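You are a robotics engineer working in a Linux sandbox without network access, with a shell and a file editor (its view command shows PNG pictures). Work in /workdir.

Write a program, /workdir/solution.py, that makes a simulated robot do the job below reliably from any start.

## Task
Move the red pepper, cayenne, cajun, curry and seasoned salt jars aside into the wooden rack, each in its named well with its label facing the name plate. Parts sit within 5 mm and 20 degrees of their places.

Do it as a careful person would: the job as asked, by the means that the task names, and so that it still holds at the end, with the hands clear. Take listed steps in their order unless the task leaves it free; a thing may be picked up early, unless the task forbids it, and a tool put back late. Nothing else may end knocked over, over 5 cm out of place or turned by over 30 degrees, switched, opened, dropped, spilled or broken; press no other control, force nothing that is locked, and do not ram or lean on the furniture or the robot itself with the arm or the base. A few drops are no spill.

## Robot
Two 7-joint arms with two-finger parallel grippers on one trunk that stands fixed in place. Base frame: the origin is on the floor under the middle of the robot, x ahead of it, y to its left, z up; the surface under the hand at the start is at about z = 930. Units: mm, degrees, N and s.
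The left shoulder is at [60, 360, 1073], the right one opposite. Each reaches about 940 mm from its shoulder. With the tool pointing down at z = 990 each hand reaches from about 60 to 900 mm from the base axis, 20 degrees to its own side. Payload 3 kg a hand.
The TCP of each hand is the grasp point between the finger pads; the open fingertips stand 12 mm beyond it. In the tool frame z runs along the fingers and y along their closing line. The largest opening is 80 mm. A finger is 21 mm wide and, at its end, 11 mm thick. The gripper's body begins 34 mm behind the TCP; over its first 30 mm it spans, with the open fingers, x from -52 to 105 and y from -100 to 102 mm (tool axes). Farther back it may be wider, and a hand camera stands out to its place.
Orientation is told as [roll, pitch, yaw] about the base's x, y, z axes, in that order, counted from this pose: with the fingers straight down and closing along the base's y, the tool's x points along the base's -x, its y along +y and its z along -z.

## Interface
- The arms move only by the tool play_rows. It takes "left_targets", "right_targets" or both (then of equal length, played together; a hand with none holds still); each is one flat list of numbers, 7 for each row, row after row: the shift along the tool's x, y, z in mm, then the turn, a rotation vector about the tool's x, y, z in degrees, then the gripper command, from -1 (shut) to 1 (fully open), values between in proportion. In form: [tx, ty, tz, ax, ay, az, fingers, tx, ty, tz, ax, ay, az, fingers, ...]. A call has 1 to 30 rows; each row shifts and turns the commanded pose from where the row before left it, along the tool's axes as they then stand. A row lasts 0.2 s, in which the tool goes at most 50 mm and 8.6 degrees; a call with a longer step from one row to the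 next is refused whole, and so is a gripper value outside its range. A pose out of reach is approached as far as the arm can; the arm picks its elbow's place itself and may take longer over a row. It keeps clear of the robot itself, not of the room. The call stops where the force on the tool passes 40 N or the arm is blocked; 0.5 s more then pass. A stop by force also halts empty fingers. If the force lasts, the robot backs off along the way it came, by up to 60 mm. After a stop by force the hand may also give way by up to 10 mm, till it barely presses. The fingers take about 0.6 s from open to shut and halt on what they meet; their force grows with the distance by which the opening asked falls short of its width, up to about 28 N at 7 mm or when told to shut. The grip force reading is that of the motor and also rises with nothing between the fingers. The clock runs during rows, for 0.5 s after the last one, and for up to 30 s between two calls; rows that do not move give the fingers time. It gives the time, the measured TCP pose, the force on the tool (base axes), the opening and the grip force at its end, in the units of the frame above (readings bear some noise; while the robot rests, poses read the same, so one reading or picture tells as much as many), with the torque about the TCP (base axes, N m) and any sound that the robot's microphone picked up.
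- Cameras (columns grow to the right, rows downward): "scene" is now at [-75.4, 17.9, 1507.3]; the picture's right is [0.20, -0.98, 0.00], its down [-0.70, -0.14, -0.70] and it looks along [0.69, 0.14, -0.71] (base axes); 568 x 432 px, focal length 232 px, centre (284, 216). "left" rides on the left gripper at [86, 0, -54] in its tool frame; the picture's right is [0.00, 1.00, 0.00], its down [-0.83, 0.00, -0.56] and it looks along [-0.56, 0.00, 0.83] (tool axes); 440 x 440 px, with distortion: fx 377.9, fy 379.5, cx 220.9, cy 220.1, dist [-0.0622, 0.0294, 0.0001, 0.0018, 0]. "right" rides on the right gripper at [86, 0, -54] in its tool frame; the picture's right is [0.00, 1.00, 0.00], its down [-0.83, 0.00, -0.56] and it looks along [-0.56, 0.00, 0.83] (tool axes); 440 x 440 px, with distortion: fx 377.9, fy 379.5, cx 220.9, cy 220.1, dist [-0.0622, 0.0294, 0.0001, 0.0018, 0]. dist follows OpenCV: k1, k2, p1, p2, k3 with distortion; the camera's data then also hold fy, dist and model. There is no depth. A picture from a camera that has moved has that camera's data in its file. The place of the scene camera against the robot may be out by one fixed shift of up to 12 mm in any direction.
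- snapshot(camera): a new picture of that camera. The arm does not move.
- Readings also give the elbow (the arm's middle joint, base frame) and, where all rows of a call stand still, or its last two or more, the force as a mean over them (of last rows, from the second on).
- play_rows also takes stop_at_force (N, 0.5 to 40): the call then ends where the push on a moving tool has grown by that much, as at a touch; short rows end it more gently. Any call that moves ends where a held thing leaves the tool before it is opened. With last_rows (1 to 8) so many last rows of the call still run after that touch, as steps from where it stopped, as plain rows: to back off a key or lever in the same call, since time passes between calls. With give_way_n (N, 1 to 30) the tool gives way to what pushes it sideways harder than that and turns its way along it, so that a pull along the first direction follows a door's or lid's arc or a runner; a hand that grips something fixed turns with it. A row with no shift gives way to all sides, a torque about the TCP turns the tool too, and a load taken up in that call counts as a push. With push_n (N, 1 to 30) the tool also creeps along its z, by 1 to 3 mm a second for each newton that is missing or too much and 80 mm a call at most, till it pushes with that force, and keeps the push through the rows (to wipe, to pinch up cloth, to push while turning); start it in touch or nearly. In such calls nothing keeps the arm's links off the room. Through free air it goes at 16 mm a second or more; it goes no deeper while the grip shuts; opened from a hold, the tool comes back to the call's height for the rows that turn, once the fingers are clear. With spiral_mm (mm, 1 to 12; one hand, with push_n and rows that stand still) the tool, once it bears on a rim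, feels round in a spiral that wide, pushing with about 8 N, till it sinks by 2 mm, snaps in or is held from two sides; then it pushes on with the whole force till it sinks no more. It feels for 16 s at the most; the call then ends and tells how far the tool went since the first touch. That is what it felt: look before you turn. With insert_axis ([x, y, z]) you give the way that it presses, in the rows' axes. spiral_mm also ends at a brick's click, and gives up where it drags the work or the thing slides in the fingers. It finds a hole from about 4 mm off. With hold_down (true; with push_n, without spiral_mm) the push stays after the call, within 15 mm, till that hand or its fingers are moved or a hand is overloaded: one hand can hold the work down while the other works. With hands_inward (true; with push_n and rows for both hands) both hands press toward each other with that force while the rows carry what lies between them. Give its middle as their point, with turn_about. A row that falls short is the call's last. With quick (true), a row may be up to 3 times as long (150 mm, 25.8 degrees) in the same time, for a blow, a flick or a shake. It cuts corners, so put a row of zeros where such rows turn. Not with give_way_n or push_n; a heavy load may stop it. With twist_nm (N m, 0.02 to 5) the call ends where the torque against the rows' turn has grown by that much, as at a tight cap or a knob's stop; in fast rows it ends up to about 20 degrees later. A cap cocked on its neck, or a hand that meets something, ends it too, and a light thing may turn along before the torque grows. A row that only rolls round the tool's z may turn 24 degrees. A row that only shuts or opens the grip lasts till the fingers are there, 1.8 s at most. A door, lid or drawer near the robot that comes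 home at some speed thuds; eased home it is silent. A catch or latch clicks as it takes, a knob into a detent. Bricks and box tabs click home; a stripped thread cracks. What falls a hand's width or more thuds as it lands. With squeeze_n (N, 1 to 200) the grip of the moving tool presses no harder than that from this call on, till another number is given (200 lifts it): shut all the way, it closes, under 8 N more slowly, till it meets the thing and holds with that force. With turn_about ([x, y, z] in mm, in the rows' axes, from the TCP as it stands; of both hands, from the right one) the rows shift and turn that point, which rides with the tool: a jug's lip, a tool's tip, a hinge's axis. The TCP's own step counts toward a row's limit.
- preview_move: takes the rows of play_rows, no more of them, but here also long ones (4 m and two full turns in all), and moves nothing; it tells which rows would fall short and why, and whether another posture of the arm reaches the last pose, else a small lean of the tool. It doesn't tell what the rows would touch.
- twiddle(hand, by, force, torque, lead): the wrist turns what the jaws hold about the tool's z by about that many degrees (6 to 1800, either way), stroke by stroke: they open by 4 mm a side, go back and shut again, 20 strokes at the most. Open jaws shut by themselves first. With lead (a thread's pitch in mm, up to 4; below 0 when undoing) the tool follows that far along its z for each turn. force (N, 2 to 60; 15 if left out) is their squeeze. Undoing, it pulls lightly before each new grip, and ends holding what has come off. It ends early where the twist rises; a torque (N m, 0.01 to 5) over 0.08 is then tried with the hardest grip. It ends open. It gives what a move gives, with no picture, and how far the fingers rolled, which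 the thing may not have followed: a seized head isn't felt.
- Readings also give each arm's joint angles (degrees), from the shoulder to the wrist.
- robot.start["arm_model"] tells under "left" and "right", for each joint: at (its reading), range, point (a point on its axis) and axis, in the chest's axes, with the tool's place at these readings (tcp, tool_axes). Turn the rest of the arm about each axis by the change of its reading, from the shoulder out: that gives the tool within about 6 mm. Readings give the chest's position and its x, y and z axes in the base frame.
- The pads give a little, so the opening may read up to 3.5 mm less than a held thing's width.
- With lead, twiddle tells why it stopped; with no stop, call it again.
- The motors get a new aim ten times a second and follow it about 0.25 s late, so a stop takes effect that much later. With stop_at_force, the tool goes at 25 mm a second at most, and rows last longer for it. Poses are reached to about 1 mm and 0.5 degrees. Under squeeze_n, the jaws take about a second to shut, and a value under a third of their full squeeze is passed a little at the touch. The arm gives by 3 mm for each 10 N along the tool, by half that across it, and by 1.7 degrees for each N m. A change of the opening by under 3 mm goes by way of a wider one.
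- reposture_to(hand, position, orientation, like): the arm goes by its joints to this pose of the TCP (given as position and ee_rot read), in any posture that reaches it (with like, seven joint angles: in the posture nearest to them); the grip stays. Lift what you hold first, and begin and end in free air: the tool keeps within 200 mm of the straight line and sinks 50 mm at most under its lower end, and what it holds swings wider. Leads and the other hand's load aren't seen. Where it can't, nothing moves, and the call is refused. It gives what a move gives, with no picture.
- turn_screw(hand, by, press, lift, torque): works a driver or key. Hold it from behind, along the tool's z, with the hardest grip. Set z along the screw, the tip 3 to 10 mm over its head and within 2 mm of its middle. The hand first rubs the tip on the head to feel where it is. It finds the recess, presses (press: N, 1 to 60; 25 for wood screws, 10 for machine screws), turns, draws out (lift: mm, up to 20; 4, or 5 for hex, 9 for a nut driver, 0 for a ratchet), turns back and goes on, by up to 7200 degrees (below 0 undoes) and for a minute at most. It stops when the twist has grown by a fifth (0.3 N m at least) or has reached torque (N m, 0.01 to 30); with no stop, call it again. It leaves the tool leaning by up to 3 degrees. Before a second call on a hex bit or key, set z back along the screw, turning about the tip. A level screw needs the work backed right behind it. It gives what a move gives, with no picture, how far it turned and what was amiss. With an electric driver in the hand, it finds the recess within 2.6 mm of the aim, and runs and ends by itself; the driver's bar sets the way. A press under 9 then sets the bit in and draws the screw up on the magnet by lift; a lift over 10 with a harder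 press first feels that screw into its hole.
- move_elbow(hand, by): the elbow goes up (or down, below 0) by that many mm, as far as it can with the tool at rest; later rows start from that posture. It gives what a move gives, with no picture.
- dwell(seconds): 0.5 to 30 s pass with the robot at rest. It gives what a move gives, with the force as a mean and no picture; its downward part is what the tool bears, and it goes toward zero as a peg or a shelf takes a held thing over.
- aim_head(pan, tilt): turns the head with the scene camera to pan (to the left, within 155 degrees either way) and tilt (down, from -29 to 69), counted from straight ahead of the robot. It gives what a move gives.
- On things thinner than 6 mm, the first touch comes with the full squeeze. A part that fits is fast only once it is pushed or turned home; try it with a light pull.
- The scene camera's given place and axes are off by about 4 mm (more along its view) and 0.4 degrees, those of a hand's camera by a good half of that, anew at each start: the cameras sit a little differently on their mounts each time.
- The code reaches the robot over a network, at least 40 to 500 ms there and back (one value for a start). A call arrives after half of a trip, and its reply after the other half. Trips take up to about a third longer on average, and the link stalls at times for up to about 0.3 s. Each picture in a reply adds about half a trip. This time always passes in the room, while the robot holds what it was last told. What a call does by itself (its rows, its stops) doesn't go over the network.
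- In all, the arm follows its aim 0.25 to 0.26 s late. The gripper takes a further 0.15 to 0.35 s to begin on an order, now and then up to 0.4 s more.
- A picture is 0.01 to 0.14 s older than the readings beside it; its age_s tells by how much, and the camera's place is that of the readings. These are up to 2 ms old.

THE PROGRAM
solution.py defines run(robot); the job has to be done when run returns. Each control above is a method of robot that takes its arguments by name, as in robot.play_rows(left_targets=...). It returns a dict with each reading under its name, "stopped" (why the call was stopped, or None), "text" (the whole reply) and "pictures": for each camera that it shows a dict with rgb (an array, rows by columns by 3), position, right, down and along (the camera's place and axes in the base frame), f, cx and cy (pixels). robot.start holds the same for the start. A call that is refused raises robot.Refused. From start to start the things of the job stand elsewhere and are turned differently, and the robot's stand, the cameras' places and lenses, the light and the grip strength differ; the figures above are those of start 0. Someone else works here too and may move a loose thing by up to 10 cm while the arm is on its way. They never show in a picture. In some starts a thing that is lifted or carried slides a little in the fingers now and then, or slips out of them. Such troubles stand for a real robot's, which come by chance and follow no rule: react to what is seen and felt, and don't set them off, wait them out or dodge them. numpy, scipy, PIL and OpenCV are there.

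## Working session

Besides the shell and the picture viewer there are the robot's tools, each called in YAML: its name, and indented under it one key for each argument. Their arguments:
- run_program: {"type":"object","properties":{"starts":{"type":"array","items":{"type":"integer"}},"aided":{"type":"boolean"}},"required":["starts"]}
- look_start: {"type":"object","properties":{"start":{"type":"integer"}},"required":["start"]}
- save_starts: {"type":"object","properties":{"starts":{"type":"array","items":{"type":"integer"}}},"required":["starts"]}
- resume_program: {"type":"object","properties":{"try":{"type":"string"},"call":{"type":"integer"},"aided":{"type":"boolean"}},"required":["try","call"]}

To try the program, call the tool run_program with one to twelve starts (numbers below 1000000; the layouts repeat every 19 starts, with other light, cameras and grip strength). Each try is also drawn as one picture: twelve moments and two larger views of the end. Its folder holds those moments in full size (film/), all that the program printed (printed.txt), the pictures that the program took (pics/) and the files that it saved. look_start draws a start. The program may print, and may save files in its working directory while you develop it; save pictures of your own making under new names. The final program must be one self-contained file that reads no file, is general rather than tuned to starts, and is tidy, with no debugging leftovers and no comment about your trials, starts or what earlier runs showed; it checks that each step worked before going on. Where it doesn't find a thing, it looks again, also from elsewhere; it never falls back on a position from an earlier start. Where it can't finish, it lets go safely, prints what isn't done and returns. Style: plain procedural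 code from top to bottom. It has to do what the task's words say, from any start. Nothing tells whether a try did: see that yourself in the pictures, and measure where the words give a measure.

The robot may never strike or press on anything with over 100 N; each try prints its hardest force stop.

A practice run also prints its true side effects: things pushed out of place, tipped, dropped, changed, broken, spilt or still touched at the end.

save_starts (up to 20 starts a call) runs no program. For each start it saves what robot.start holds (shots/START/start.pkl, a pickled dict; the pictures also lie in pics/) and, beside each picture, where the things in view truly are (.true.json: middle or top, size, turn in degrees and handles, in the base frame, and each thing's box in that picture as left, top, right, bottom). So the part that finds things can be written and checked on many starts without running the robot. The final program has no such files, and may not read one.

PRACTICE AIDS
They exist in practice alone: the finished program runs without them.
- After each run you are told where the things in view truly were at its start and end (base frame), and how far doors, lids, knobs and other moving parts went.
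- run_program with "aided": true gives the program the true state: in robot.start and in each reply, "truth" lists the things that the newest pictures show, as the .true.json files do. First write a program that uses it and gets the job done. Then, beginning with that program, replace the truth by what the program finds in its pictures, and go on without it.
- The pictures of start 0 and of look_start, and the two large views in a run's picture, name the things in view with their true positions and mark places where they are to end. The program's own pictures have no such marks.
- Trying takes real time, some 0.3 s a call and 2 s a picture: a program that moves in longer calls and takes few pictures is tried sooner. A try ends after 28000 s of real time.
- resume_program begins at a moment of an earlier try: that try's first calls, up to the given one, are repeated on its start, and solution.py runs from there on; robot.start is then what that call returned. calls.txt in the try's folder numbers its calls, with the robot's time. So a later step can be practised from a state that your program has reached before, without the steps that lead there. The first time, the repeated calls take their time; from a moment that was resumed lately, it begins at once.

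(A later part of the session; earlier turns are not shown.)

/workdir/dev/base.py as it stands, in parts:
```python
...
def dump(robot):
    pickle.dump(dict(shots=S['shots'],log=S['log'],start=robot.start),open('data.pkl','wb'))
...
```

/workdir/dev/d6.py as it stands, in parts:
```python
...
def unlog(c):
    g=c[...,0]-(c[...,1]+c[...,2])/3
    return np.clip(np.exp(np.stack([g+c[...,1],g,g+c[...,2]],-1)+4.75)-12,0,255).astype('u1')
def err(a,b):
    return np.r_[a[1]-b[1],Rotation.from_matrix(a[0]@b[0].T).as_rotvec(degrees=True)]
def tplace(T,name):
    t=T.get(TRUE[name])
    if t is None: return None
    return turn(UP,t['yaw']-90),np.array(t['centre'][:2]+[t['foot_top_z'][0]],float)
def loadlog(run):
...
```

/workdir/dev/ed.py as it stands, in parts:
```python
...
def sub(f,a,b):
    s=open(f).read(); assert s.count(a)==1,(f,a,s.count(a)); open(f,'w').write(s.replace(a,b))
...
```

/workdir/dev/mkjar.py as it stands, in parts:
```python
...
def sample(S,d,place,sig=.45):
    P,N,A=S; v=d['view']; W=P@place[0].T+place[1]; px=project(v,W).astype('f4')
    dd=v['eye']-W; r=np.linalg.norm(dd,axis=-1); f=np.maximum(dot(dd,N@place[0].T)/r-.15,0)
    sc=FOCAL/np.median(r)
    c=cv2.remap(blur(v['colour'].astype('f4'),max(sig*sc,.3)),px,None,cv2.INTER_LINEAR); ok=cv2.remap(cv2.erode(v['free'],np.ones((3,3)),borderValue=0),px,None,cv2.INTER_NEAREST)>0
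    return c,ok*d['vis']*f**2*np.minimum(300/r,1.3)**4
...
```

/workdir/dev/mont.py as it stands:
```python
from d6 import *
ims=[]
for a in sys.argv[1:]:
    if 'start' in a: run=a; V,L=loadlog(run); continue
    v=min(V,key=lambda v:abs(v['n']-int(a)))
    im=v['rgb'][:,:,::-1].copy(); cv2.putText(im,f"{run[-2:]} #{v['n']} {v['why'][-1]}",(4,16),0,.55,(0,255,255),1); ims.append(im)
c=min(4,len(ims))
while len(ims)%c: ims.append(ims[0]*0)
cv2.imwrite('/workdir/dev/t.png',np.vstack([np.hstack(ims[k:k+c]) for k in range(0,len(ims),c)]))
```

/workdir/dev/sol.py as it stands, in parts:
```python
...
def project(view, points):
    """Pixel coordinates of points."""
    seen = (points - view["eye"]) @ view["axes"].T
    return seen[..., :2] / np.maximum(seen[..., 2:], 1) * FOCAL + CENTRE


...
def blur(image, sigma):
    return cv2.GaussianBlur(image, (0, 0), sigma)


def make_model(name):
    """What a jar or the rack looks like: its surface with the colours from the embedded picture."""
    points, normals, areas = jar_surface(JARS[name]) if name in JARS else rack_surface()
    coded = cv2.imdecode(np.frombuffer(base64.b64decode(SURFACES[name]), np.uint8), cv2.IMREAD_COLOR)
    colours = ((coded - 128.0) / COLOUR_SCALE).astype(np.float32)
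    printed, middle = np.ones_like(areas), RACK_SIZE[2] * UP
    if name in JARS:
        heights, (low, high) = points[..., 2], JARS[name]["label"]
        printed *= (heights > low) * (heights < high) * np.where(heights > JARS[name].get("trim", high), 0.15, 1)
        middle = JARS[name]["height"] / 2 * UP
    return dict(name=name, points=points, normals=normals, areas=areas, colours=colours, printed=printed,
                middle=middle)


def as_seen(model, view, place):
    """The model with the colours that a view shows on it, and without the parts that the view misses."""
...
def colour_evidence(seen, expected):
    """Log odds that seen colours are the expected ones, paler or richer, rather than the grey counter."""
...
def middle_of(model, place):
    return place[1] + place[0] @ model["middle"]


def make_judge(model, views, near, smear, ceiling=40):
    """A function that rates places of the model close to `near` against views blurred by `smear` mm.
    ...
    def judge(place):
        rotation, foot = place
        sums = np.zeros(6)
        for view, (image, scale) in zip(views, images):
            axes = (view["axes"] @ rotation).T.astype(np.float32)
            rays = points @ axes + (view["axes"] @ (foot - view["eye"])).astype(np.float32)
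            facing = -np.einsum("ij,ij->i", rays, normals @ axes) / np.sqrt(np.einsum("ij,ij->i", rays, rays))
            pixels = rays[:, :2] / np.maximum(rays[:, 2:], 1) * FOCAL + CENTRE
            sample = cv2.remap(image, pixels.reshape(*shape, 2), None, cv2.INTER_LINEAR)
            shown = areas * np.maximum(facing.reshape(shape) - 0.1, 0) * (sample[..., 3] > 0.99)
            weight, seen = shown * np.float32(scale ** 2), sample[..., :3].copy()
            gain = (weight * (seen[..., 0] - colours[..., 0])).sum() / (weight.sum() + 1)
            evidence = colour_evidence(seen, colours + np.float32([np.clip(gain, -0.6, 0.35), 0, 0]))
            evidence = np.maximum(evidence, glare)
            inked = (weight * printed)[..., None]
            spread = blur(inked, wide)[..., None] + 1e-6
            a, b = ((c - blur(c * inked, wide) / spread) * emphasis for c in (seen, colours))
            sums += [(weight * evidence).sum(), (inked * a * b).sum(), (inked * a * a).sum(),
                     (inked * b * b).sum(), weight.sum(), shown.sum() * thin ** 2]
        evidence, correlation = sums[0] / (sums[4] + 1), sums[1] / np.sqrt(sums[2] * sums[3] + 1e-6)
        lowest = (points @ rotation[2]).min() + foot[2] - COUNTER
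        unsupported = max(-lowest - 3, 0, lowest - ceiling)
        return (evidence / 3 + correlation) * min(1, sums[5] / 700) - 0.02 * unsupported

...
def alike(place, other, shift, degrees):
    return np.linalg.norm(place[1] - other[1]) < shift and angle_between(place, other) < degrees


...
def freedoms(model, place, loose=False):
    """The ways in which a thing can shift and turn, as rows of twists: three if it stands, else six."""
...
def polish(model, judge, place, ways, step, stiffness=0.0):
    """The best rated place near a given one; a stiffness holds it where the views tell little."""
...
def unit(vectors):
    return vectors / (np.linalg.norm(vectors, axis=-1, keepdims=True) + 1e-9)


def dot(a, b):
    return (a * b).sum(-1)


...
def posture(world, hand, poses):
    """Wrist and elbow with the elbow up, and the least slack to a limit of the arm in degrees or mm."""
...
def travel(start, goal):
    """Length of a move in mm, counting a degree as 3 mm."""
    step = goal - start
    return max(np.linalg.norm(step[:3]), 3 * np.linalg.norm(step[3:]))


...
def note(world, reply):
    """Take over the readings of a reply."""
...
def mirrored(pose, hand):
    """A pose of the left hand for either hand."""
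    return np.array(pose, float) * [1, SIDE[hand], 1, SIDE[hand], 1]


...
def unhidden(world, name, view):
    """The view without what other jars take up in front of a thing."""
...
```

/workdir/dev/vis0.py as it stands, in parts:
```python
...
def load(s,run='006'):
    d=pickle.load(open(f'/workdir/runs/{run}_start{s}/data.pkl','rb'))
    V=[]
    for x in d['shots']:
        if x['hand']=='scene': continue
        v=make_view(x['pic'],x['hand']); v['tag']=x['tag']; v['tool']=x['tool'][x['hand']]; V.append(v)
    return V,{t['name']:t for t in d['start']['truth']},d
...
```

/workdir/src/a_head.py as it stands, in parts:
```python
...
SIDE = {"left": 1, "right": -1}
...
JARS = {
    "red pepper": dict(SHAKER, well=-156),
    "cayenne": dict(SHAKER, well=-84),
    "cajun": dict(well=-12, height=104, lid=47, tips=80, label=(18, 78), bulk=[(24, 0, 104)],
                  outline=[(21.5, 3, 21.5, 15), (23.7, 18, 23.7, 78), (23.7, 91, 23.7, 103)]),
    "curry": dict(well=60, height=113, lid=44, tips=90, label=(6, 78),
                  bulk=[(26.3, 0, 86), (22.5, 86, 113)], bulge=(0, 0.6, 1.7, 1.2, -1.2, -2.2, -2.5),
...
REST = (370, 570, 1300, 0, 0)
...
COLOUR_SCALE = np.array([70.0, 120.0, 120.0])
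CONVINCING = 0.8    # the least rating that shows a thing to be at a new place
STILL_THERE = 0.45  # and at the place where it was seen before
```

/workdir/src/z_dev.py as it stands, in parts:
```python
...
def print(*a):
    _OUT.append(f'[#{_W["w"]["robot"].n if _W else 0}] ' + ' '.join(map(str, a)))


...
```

```bash
cd /workdir/dev && export OMP_NUM_THREADS=1 OPENBLAS_NUM_THREADS=1 && cat d6.py && python3 mont.py 014_start68 217 219 221 224 334 312 314 264 014_start73 237 182 013_start63 196 232
```

```text
import sys; sys.path.insert(0,'/workdir/dev')
import pickle,os,time,numpy as np,cv2
from sol import *
np.set_printoptions(linewidth=200,suppress=True,precision=2)
TRUE={'red pepper':'red pepper jar','cayenne':'cayenne pepper jar','cajun':'cajun seasoning jar','curry':'curry powder jar','seasoned salt':'seasoned salt jar','rack':'wooden spice rack'}
GOOD=[19,20,21,22,23,28,30,34,35]
def load6(s):
    d=pickle.load(open(f'/workdir/runs/006_start{s}/data.pkl','rb'))
    V=[dict(make_view(x['pic'],x['hand']),tag=x['tag']) for x in d['shots'] if x['hand']!='scene']
    fn=f'/workdir/dev/cam{s}.pkl'
    if not os.path.exists(fn): pickle.dump(calibrate([v for v in V if len(v['tag'][0])==1]),open(fn,'wb'))
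    cam=pickle.load(open(fn,'rb'))
    T={t['name']:t for t in d['start']['truth']}
    return [developed(v,cam[v['hand']]) for v in V],{n:(turn(UP,T[k]['yaw']-90),np.array(T[k]['centre'][:2]+[930.])) for n,k in TRUE.items()}
def unlog(c):
    g=c[...,0]-(c[...,1]+c[...,2])/3
    return np.clip(np.exp(np.stack([g+c[...,1],g,g+c[...,2]],-1)+4.75)-12,0,255).astype('u1')
def err(a,b):
    return np.r_[a[1]-b[1],Rotation.from_matrix(a[0]@b[0].T).as_rotvec(degrees=True)]
def tplace(T,name):
    t=T.get(TRUE[name])
    if t is None: return None
    return turn(UP,t['yaw']-90),np.array(t['centre'][:2]+[t['foot_top_z'][0]],float)
def loadlog(run):
    L=pickle.load(open(f'/workdir/runs/{run}/log.pkl','rb')); V=[]
    rows,cols=np.indices((PIXELS,PIXELS))
    for v in L['views']: v['free']=((rows<308)|(abs(cols-CENTRE)<1.45*v['arm']['opening'])).astype('u1')
    if int(run[:3])<=10:
        for v in L['views']:
            c=L['cameras'][v['hand']]; e=np.r_[c['mount'],0,0,0] if 'mount' in c else c['errors']
            if not v['raw']:
                v['axes']=Rotation.from_rotvec(e[3:6],degrees=True).as_matrix().T@v['axes']; v['arm']['pose']=v['arm']['pose']-np.r_[e[6:],0,0]
            v['eye']=v['arm']['pose'][:3]+v['arm']['axes']@CAMERA_PLACE; v['first']=v['raw']; v['raw']=True
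        fn=f'/workdir/runs/{run}/cam.pkl'
        if not os.path.exists(fn): pickle.dump(calibrate([v for v in L['views'] if v['first']][::2]),open(fn,'wb'))
        L['old']=L['cameras']; L['cameras']=pickle.load(open(fn,'rb'))
    for v in L['views']:
        cam=L['cameras'][v['hand']]
        V.append(developed(v,cam) if v['raw'] else dict(v,colour=log_colour(v['rgb'])-cam['grey']))
    return V,L
```

View /workdir/dev/t.png

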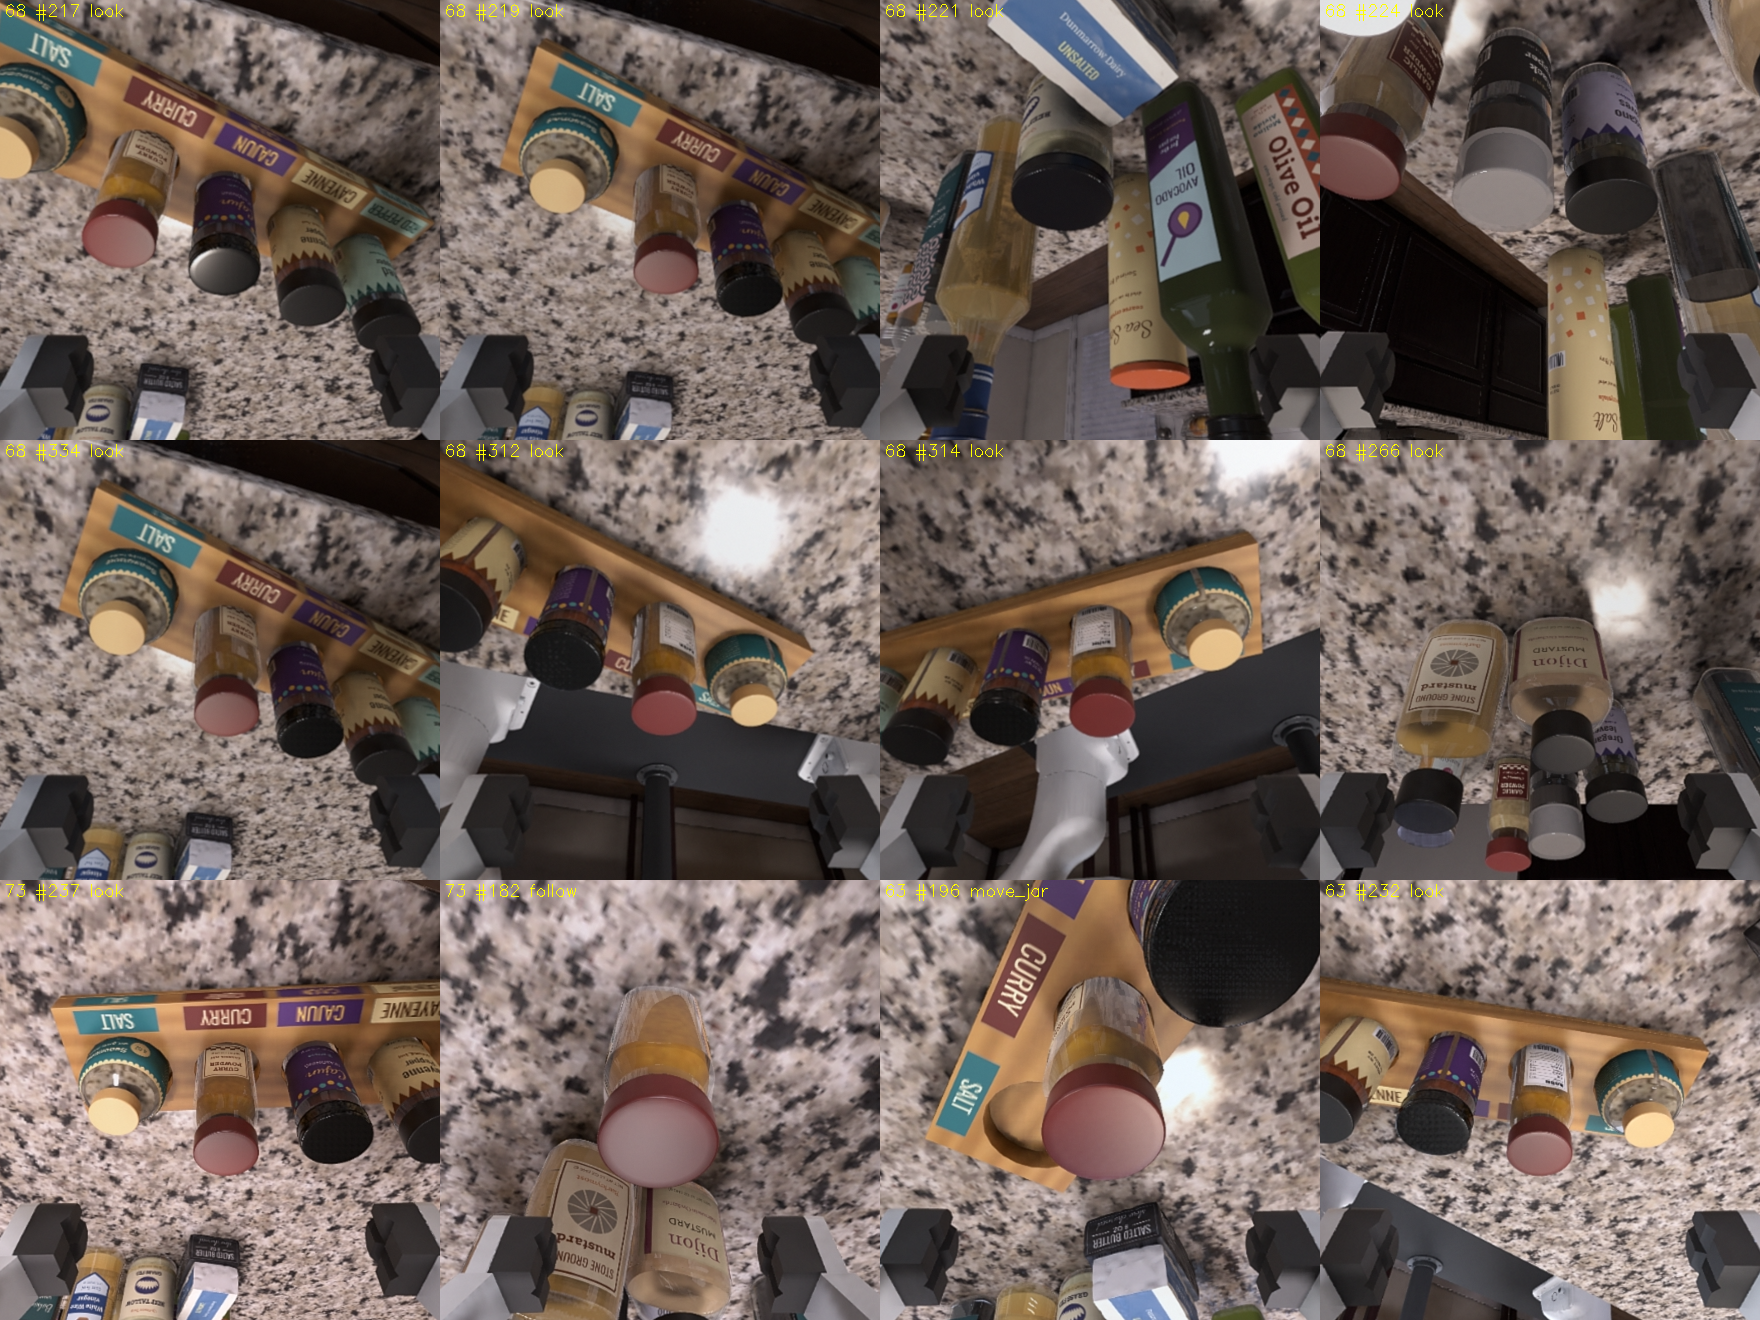

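```bash
cd /workdir/dev && export OMP_NUM_THREADS=1 OPENBLAS_NUM_THREADS=1 && cat > i1.py <<'E'
from d6 import *
import glob
np.set_printoptions(precision=0)
for run in sorted(glob.glob('/workdir/runs/01[34]_*')):
    L=pickle.load(open(run+'/log.pkl','rb'))
    w=dict(shoulder={k:np.array([60,360*v,1073.]) for k,v in SIDE.items()},arms={k:dict(jar=None) for k in SIDE})
    best=(1e9,);bs=(1e9,);de=(0,); rest_de=(0,)
    for n,key,kw,r in L['calls']:
        note(w,r)
        if n>160 and '69' in run: break
        for h,o in (('left','right'),('right','left')):
            a=w['arms'][h]; W,E,sl=posture(w,h,a['pose'])
            d=np.linalg.norm(W-w['arms'][o]['elbow']); best=min(best,(round(d),n,h))
            bs=min(bs,(round(np.linalg.norm((W-w['shoulder'][o])[:2])),n,h))
            e=a['elbow']-E
            if travel(a['pose'],mirrored(REST,h))<10: rest_de=max(rest_de,(round(np.linalg.norm(e)),n,h,tuple(e.round())))
    print(run[-11:],'wrist-other elbow',best,'wrist-other shoulder',bs,'rest dE',rest_de[:3],np.array(rest_de[3]))
E
python3 i1.py; python3 - <<'E'
import pickle
L=pickle.load(open('/workdir/runs/014_start68/log.pkl','rb'))
C=L['calls']
for i,(n,k,kw,r) in enumerate(C):
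    if k=='move_elbow': h=kw['hand']; print(n,kw,C[i-1][3][h+'_elbow'],r[h+'_elbow'],r[h+'_position'],C[i-1][3][h+'_position'],round(r['time']-C[i-1][3]['time'],1))
E
```

```text
013_start57 wrist-other elbow (248, 80, 'right') wrist-other shoulder (235, 128, 'right') rest dE (197, 125, 'left') [-55. 183. -47.]
013_start58 wrist-other elbow (298, 79, 'right') wrist-other shoulder (272, 79, 'right') rest dE (351, 102, 'right') [   5. -322. -141.]
013_start59 wrist-other elbow (500, 52, 'right') wrist-other shoulder (519, 231, 'left') rest dE (233, 224, 'right') [ -53. -217.  -65.]
013_start60 wrist-other elbow (329, 81, 'right') wrist-other shoulder (278, 95, 'right') rest dE (119, 42, 'right') [ -49. -107.  -16.]
013_start61 wrist-other elbow (428, 86, 'right') wrist-other shoulder (471, 86, 'right') rest dE (112, 41, 'right') [ -47. -100.  -14.]
013_start62 wrist-other elbow (227, 175, 'right') wrist-other shoulder (197, 175, 'right') rest dE (177, 213, 'right') [ -55. -164.  -34.]
013_start63 wrist-other elbow (441, 130, 'left') wrist-other shoulder (441, 130, 'left') rest dE (85, 41, 'right') [-37. -76.  -9.]
013_start64 wrist-other elbow (341, 104, 'right') wrist-other shoulder (331, 193, 'right') rest dE (91, 218, 'right') [-41. -81. -12.]
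014_start65 wrist-other elbow (354, 177, 'right') wrist-other shoulder (430, 96, 'left') rest dE (131, 207, 'left') [ 92. -91. -19.]
014_start66 wrist-other elbow (543, 52, 'right') wrist-other shoulder (520, 158, 'left') rest dE (181, 215, 'left') [ 135. -113.  -42.]
014_start67 wrist-other elbow (265, 79, 'right') wrist-other shoulder (268, 79, 'right') rest dE (161, 195, 'right') [ -54. -149.  -29.]
014_start68 wrist-other elbow (265, 325, 'right') wrist-other shoulder (252, 325, 'right') rest dE (261, 263, 'left') [-40. 245. -80.]
014_start69 wrist-other elbow (228, 146, 'right') wrist-other shoulder (337, 146, 'right') rest dE (110, 41, 'right') [ -44. -100.  -12.]
014_start70 wrist-other elbow (533, 183, 'right') wrist-other shoulder (491, 237, 'left') rest dE (95, 245, 'right') [-43. -85. -10.]
014_start71 wrist-other elbow (360, 196, 'right') wrist-other shoulder (298, 125, 'right') rest dE (108, 11, 'right') [-41. -99. -14.]
014_start72 wrist-other elbow (240, 124, 'right') wrist-other shoulder (249, 124, 'right') rest dE (101, 208, 'left') [-44.  90. -14.]
014_start73 wrist-other elbow (388, 150, 'right') wrist-other shoulder (343, 150, 'right') rest dE (284, 128, 'right') [ -34. -266.  -95.]
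014_start74 wrist-other elbow (386, 79, 'right') wrist-other shoulder (352, 79, 'right') rest dE (316, 207, 'right') [ -17. -293. -116.]
014_start75 wrist-other elbow (372, 196, 'right') wrist-other shoulder (264, 196, 'right') rest dE (110, 41, 'right') [-47. -98. -16.]
81 {'hand': 'left', 'by': 155.9993551146465} [-194.9, 188.7, 1187.8] [-78.9, 482.3, 1339.9] [217.5, 116.3, 1219.7] [217.3, 116.2, 1218.7] 2.2
105 {'hand': 'right', 'by': 114.19990675589588} [-104.1, -157.0, 1273.1] [25.0, -256.0, 1381.5] [196.4, 195.6, 1220.6] [196.3, 195.2, 1220.8] 1.8
152 {'hand': 'left', 'by': 50.322515677631145} [-180.3, 356.3, 1294.8] [-83.3, 479.9, 1340.9] [221.0, 116.0, 1220.6] [220.5, 115.8, 1220.7] 1.6
156 {'hand': 'left', 'by': 72.48509828673537} [-58.3, 546.2, 1315.5] [-40.3, 360.1, 1386.2] [370.3, 569.7, 1300.8] [370.6, 569.6, 1300.7] 2.2
181 {'hand': 'left', 'by': 84.42329957191646} [-200.6, 296.4, 1260.7] [-86.1, 477.6, 1340.7] [219.8, 115.7, 1221.2] [219.6, 115.5, 1221.5] 1.8
229 {'hand': 'left', 'by': 96.3837289429946} [-183.0, 279.0, 1276.1] [-69.7, 432.6, 1363.9] [246.0, 53.7, 1154.1] [246.0, 53.0, 1153.6] 1.8
260 {'hand': 'left', 'by': 68.87254049911485} [-192.8, 322.5, 1276.2] [-75.7, 485.0, 1342.3] [220.9, 115.5, 1220.4] [220.5, 115.8, 1220.1] 1.8
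264 {'hand': 'left', 'by': 80.15043178383644} [-51.9, 556.4, 1307.7] [-45.2, 377.1, 1382.6] [369.9, 569.6, 1300.9] [370.2, 569.8, 1300.8] 1.9
331 {'hand': 'left', 'by': 125.3703961862002} [-178.6, 177.4, 1204.8] [-138.9, 423.5, 1324.6] [284.7, 180.5, 1169.3] [284.6, 180.4, 1169.3] 1.9
```

```bash
cd /workdir/dev && export OMP_NUM_THREADS=1 OPENBLAS_NUM_THREADS=1 && python3 build.py && cat > i2.py <<'E'
from d6 import *
import glob
M={n:make_model(n) for n in JARS}
bins=np.array([.1,.2,.3,.4,.5,.6,.7,.8,.9,1.01])
acc={n:[] for n in JARS}; rat={n:[] for n in JARS}
for run in sorted(glob.glob('/workdir/runs/01[34]_*')):
    V,L=loadlog(os.path.basename(run))
    for v in V:
        if v['why'][-1]!='look': continue
        for n in JARS:
            p=tplace(v['truth'],n)
            if p is None or n not in v['places'] or not alike(p,v['places'][n],4,8): continue
            c=project(v,middle_of(M[n],p))
            if abs(c-220).max()>40: continue
            w=dict(places=v['places']); u=unhidden(w,n,v)
            j=make_judge(M[n],[u],p,.7); q=polish(M[n],j,p,freedoms(M[n],p),.8)
            steep=np.degrees(np.arccos(unit(v['eye']-middle_of(M[n],p))[2]))
            rat[n].append((j(q),steep,p[1][2]))
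            s=as_seen(M[n],u,q); pts=M[n]['points']@q[0].T+q[1]
            f=dot(unit(v['eye']-pts),M[n]['normals']@q[0].T)
            e=blur(M[n]['colours'],.7); rich=np.hypot(e[...,1],e[...,2])
            ok=(s['printed']>0)&(rich>.3)&(M[n]['points'][...,2]>24)&(M[n]['points'][...,2]<80)
            al=(s['colours'][...,1:]*e[...,1:]).sum(-1)/rich**2
            acc[n].append(np.c_[f[ok],al[ok]])
for n in JARS:
    a=np.vstack(acc[n]); k=np.digitize(a[:,0],bins)
    print(n,[f'{bins[i-1]:.1f}:{np.percentile(a[k==i,1],[10,50,90]).round(2)}' for i in range(2,10) if (k==i).sum()>50])
    r=np.array(rat[n])
    for lo,hi in((0,30),(30,45),(45,70)):
        m=(r[:,1]>lo)&(r[:,1]<=hi)
        if m.any(): print('   steep',lo,hi,m.sum(),np.percentile(r[m,0],[0,10,50,90]))
E
python3 i2.py; python3 - <<'E'
import sys; sys.path.insert(0,'/workdir/dev')
from d6 import *
ims=[cv2.resize(unlog(make_model(n)['colours'])[::-1,:,::-1],None,fx=4,fy=4,interpolation=0) for n in JARS]
H=max(i.shape[0] for i in ims)
cv2.imwrite('/workdir/dev/t.png',np.hstack([np.pad(i,((H-i.shape[0],0),(0,4),(0,0))) for i in ims]))
E
```

```text
red pepper ['0.2:[0.43 0.61 0.8 ]', '0.3:[0.58 0.76 0.94]', '0.4:[0.71 0.89 1.08]', '0.5:[0.83 0.99 1.21]', '0.6:[0.91 1.05 1.24]']
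   steep 30 45 41 [1.29 1.41 1.5  1.61]
   steep 45 70 3 [1.18 1.21 1.33 1.46]
cayenne ['0.2:[0.53 0.72 0.93]', '0.3:[0.68 0.88 1.06]', '0.4:[0.81 1.   1.17]', '0.5:[0.85 1.06 1.23]', '0.6:[0.86 1.08 1.25]']
   steep 30 45 41 [1.37 1.43 1.51 1.57]
cajun ['0.2:[0.23 0.54 0.87]', '0.3:[0.4  0.76 1.02]', '0.4:[0.53 0.91 1.11]', '0.5:[0.66 0.98 1.18]', '0.6:[0.6  0.9  1.08]', '0.7:[0.66 0.92 1.11]', '0.8:[0.68 0.91 1.04]']
   steep 30 45 60 [1.08 1.24 1.39 1.49]
   steep 45 70 48 [1.01 1.18 1.33 1.47]
curry ['0.2:[0.14 0.39 0.63]', '0.3:[0.26 0.5  0.84]', '0.4:[0.44 0.72 1.14]', '0.5:[0.69 1.04 1.42]', '0.6:[0.79 1.05 1.39]', '0.7:[0.84 1.15 1.51]', '0.8:[0.82 1.17 1.52]', '0.9:[0.62 0.86 1.34]']
   steep 30 45 48 [0.78 0.95 1.2  1.36]
   steep 45 70 7 [1.01 1.16 1.27 1.28]
seasoned salt ['0.2:[0.25 0.72 0.93]', '0.3:[0.49 0.85 1.06]', '0.4:[0.7  0.95 1.12]', '0.5:[0.79 0.99 1.14]', '0.6:[0.81 1.   1.12]', '0.7:[0.67 0.91 1.06]', '0.8:[0.84 1.   1.12]']
   steep 30 45 42 [1.37 1.48 1.62 1.66]
```

View /workdir/dev/t.png

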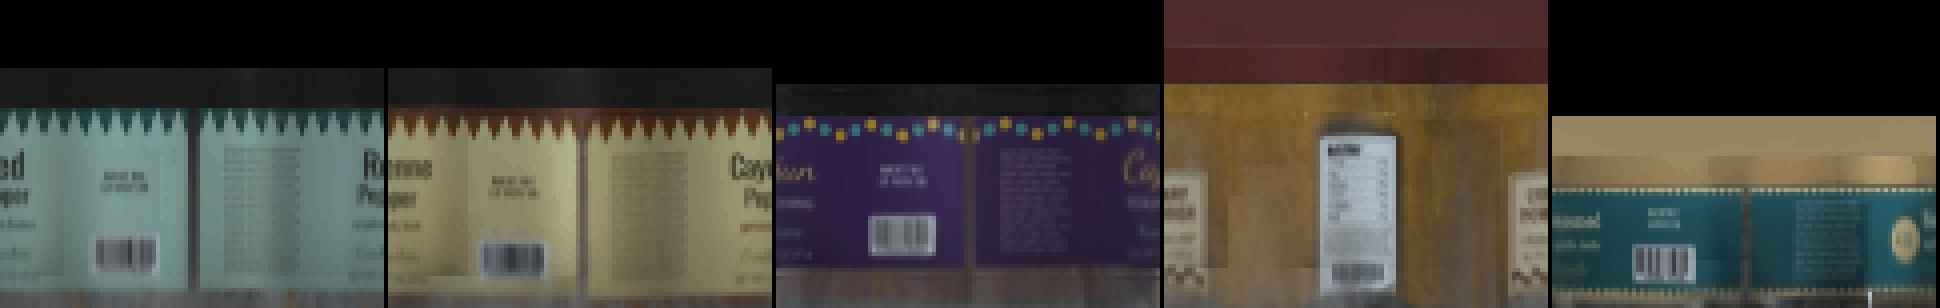

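```bash
cd /workdir && export OMP_NUM_THREADS=1 OPENBLAS_NUM_THREADS=1 && cp -r src src_v3 && cat dev/ed.py && python3 - <<'E'
import sys; sys.path.insert(0,'dev'); from ed import *
sub(V,'''            shown = areas * np.maximum(facing.reshape(shape) - 0.1, 0) * (sample[..., 3] > 0.99)
''','''            facing = facing.reshape(shape)
            shown = areas * np.maximum(facing - 0.1, 0) * (sample[..., 3] > 0.99)
''')
sub(V,'''            gain = (weight * (seen[..., 0] - colours[..., 0])).sum() / (weight.sum() + 1)
            evidence = colour_evidence(seen, colours + np.float32([np.clip(gain, -0.6, 0.35), 0, 0]))
''','''            paled = colours * (1 - model["sheen"] * np.maximum(0.58 - facing, 0)[..., None] * PALE)
            gain = (weight * (seen[..., 0] - paled[..., 0])).sum() / (weight.sum() + 1)
            evidence = colour_evidence(seen, paled + np.float32([np.clip(gain, -0.6, 0.35), 0, 0]))
''')
sub(V,'''                middle=middle)''','''                middle=middle, sheen=JARS[name].get("sheen", 1) if name in JARS else 0)''')
sub(H,'''    "curry": dict(well=60, height=113, lid=44, tips=90, label=(6, 78),''','''    "curry": dict(well=60, height=113, lid=44, tips=90, label=(6, 78), sheen=2,''')
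sub(H,'CONVINCING = 0.8 ','PALE = np.float32([1, 1, 1])\nCONVINCING = 0.8 ')
E
python3 dev/build.py && cd dev && cat > i3.py <<'E'
from d6 import *
import glob,sol
M={n:make_model(n) for n in JARS}
variants=[(0,0,0),(0,1,1),(.5,1,1),(1,1,1)]
rat={(n,k):[] for n in JARS for k in range(4)}
for run in sorted(glob.glob('/workdir/runs/01[34]_*'))[int(sys.argv[1])::2]:
    V,L=loadlog(os.path.basename(run))
    for v in V:
        if v['why'][-1] not in('look','follow','move_jar'): continue
        for n in JARS:
            p=tplace(v['truth'],n)
            if p is None or n not in v['places'] or not alike(p,v['places'][n],4,8): continue
            c=project(v,middle_of(M[n],p))
            if v['why'][-1]=='look':
                if abs(c-220).max()>40: continue
            elif np.linalg.norm((p[1]-v['arm']['pose'][:3])[:2])>40: continue
            w=dict(places=v['places']); u=unhidden(w,n,v)
            for k,var in enumerate(variants):
                sol.PALE[:]=var
                j=make_judge(M[n],[u],p,.7); q=polish(M[n],j,p,freedoms(M[n],p),.8); e=err(q,p)
                rat[n,k].append((j(q),np.hypot(*e[:2]),abs(e[5]),v['why'][-1]=='look'))
pickle.dump(rat,open(f'i3_{sys.argv[1]}.pkl','wb'))
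E
python3 i3.py 0 & python3 i3.py 1; wait; python3 - <<'E'
import pickle,numpy as np
np.set_printoptions(precision=2,suppress=True)
a,b=[pickle.load(open(f'i3_{k}.pkl','rb')) for k in (0,1)]
for key in a:
    r=np.array(a[key]+b[key])
    print(key,*[(m.sum(),np.percentile(r[m,0],[0,10,50]),np.percentile(r[m,1],[50,95]),np.percentile(r[m,2],[95])) for m in (r[:,3]>0,r[:,3]==0)][0], '|', np.percentile(r[r[:,3]==0,0],[0,10,50]),np.percentile(r[r[:,3]==0,1],[50,95]))
E
```

```text
H,V,P,R,J,Z=[f'/workdir/src/{n}.py' for n in ('a_head','b_vision','c_plan','d_robot','e_job','z_dev')]
def sub(f,a,b):
    s=open(f).read(); assert s.count(a)==1,(f,a,s.count(a)); open(f,'w').write(s.replace(a,b))
def func(f,name,new):
    """replace a top-level function"""
    import re
    s=open(f).read(); a=s.index(f'def {name}(') if s.startswith(f'def {name}(') else s.index(f'\ndef {name}(')+1
    m=re.search(r'\n\n\n(?=\S)',s[a:]); b=a+m.start()+1 if m else len(s)
    new=new.strip('\n')
    open(f,'w').write(s[:a]+new+'\n'+s[b:] if new else s[:a]+s[b+2:])
('red pepper', 0) 44 [1.18 1.35 1.5 ] [0.55 0.95] [0.82] | [1.1  1.36 1.49] [0.57 1.03]
('red pepper', 1) 44 [1.17 1.35 1.49] [0.56 0.93] [1.12] | [1.09 1.33 1.48] [0.57 1.07]
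('red pepper', 2) 44 [1.17 1.35 1.5 ] [0.57 0.97] [1.05] | [1.12 1.35 1.48] [0.54 1.06]
('red pepper', 3) 44 [1.17 1.35 1.5 ] [0.56 1.  ] [1.02] | [1.14 1.35 1.48] [0.55 1.04]
('cayenne', 0) 41 [1.37 1.43 1.51] [0.73 1.45] [1.11] | [0.95 1.23 1.46] [0.55 1.3 ]
('cayenne', 1) 41 [1.35 1.44 1.5 ] [0.76 1.46] [1.11] | [0.79 1.14 1.44] [0.54 1.3 ]
('cayenne', 2) 41 [1.36 1.45 1.51] [0.74 1.45] [1.08] | [0.82 1.17 1.44] [0.55 1.29]
('cayenne', 3) 41 [1.36 1.46 1.51] [0.75 1.47] [1.08] | [0.85 1.19 1.44] [0.55 1.29]
('cajun', 0) 108 [1.01 1.23 1.35] [0.73 1.57] [1.16] | [0.89 1.16 1.48] [0.59 1.1 ]
('cajun', 1) 108 [1.02 1.24 1.36] [0.71 1.57] [1.2] | [0.95 1.22 1.47] [0.57 1.14]
('cajun', 2) 108 [1.02 1.25 1.37] [0.73 1.54] [1.18] | [0.96 1.24 1.48] [0.57 1.11]
('cajun', 3) 108 [1.03 1.25 1.37] [0.73 1.55] [1.2] | [0.97 1.25 1.48] [0.58 1.18]
('curry', 0) 55 [0.78 0.97 1.22] [0.8  2.43] [4.4] | [0.56 0.96 1.13] [0.86 2.46]
('curry', 1) 55 [0.83 1.01 1.24] [0.72 2.24] [3.56] | [0.65 0.98 1.13] [0.61 1.88]
('curry', 2) 55 [0.83 1.02 1.24] [0.72 2.23] [3.58] | [0.64 0.99 1.13] [0.6  1.87]
('curry', 3) 55 [0.83 1.03 1.24] [0.71 2.25] [3.64] | [0.62 0.99 1.13] [0.7 1.9]
('seasoned salt', 0) 42 [1.37 1.48 1.62] [0.53 1.04] [0.98] | [1.48 1.57 1.66] [0.61 1.24]
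('seasoned salt', 1) 42 [1.37 1.49 1.63] [0.53 1.05] [0.95] | [1.47 1.57 1.66] [0.6  1.28]
('seasoned salt', 2) 42 [1.37 1.49 1.62] [0.53 1.05] [0.96] | [1.48 1.58 1.66] [0.6  1.28]
('seasoned salt', 3) 42 [1.36 1.48 1.62] [0.51 1.05] [0.96] | [1.49 1.59 1.66] [0.58 1.28]
```

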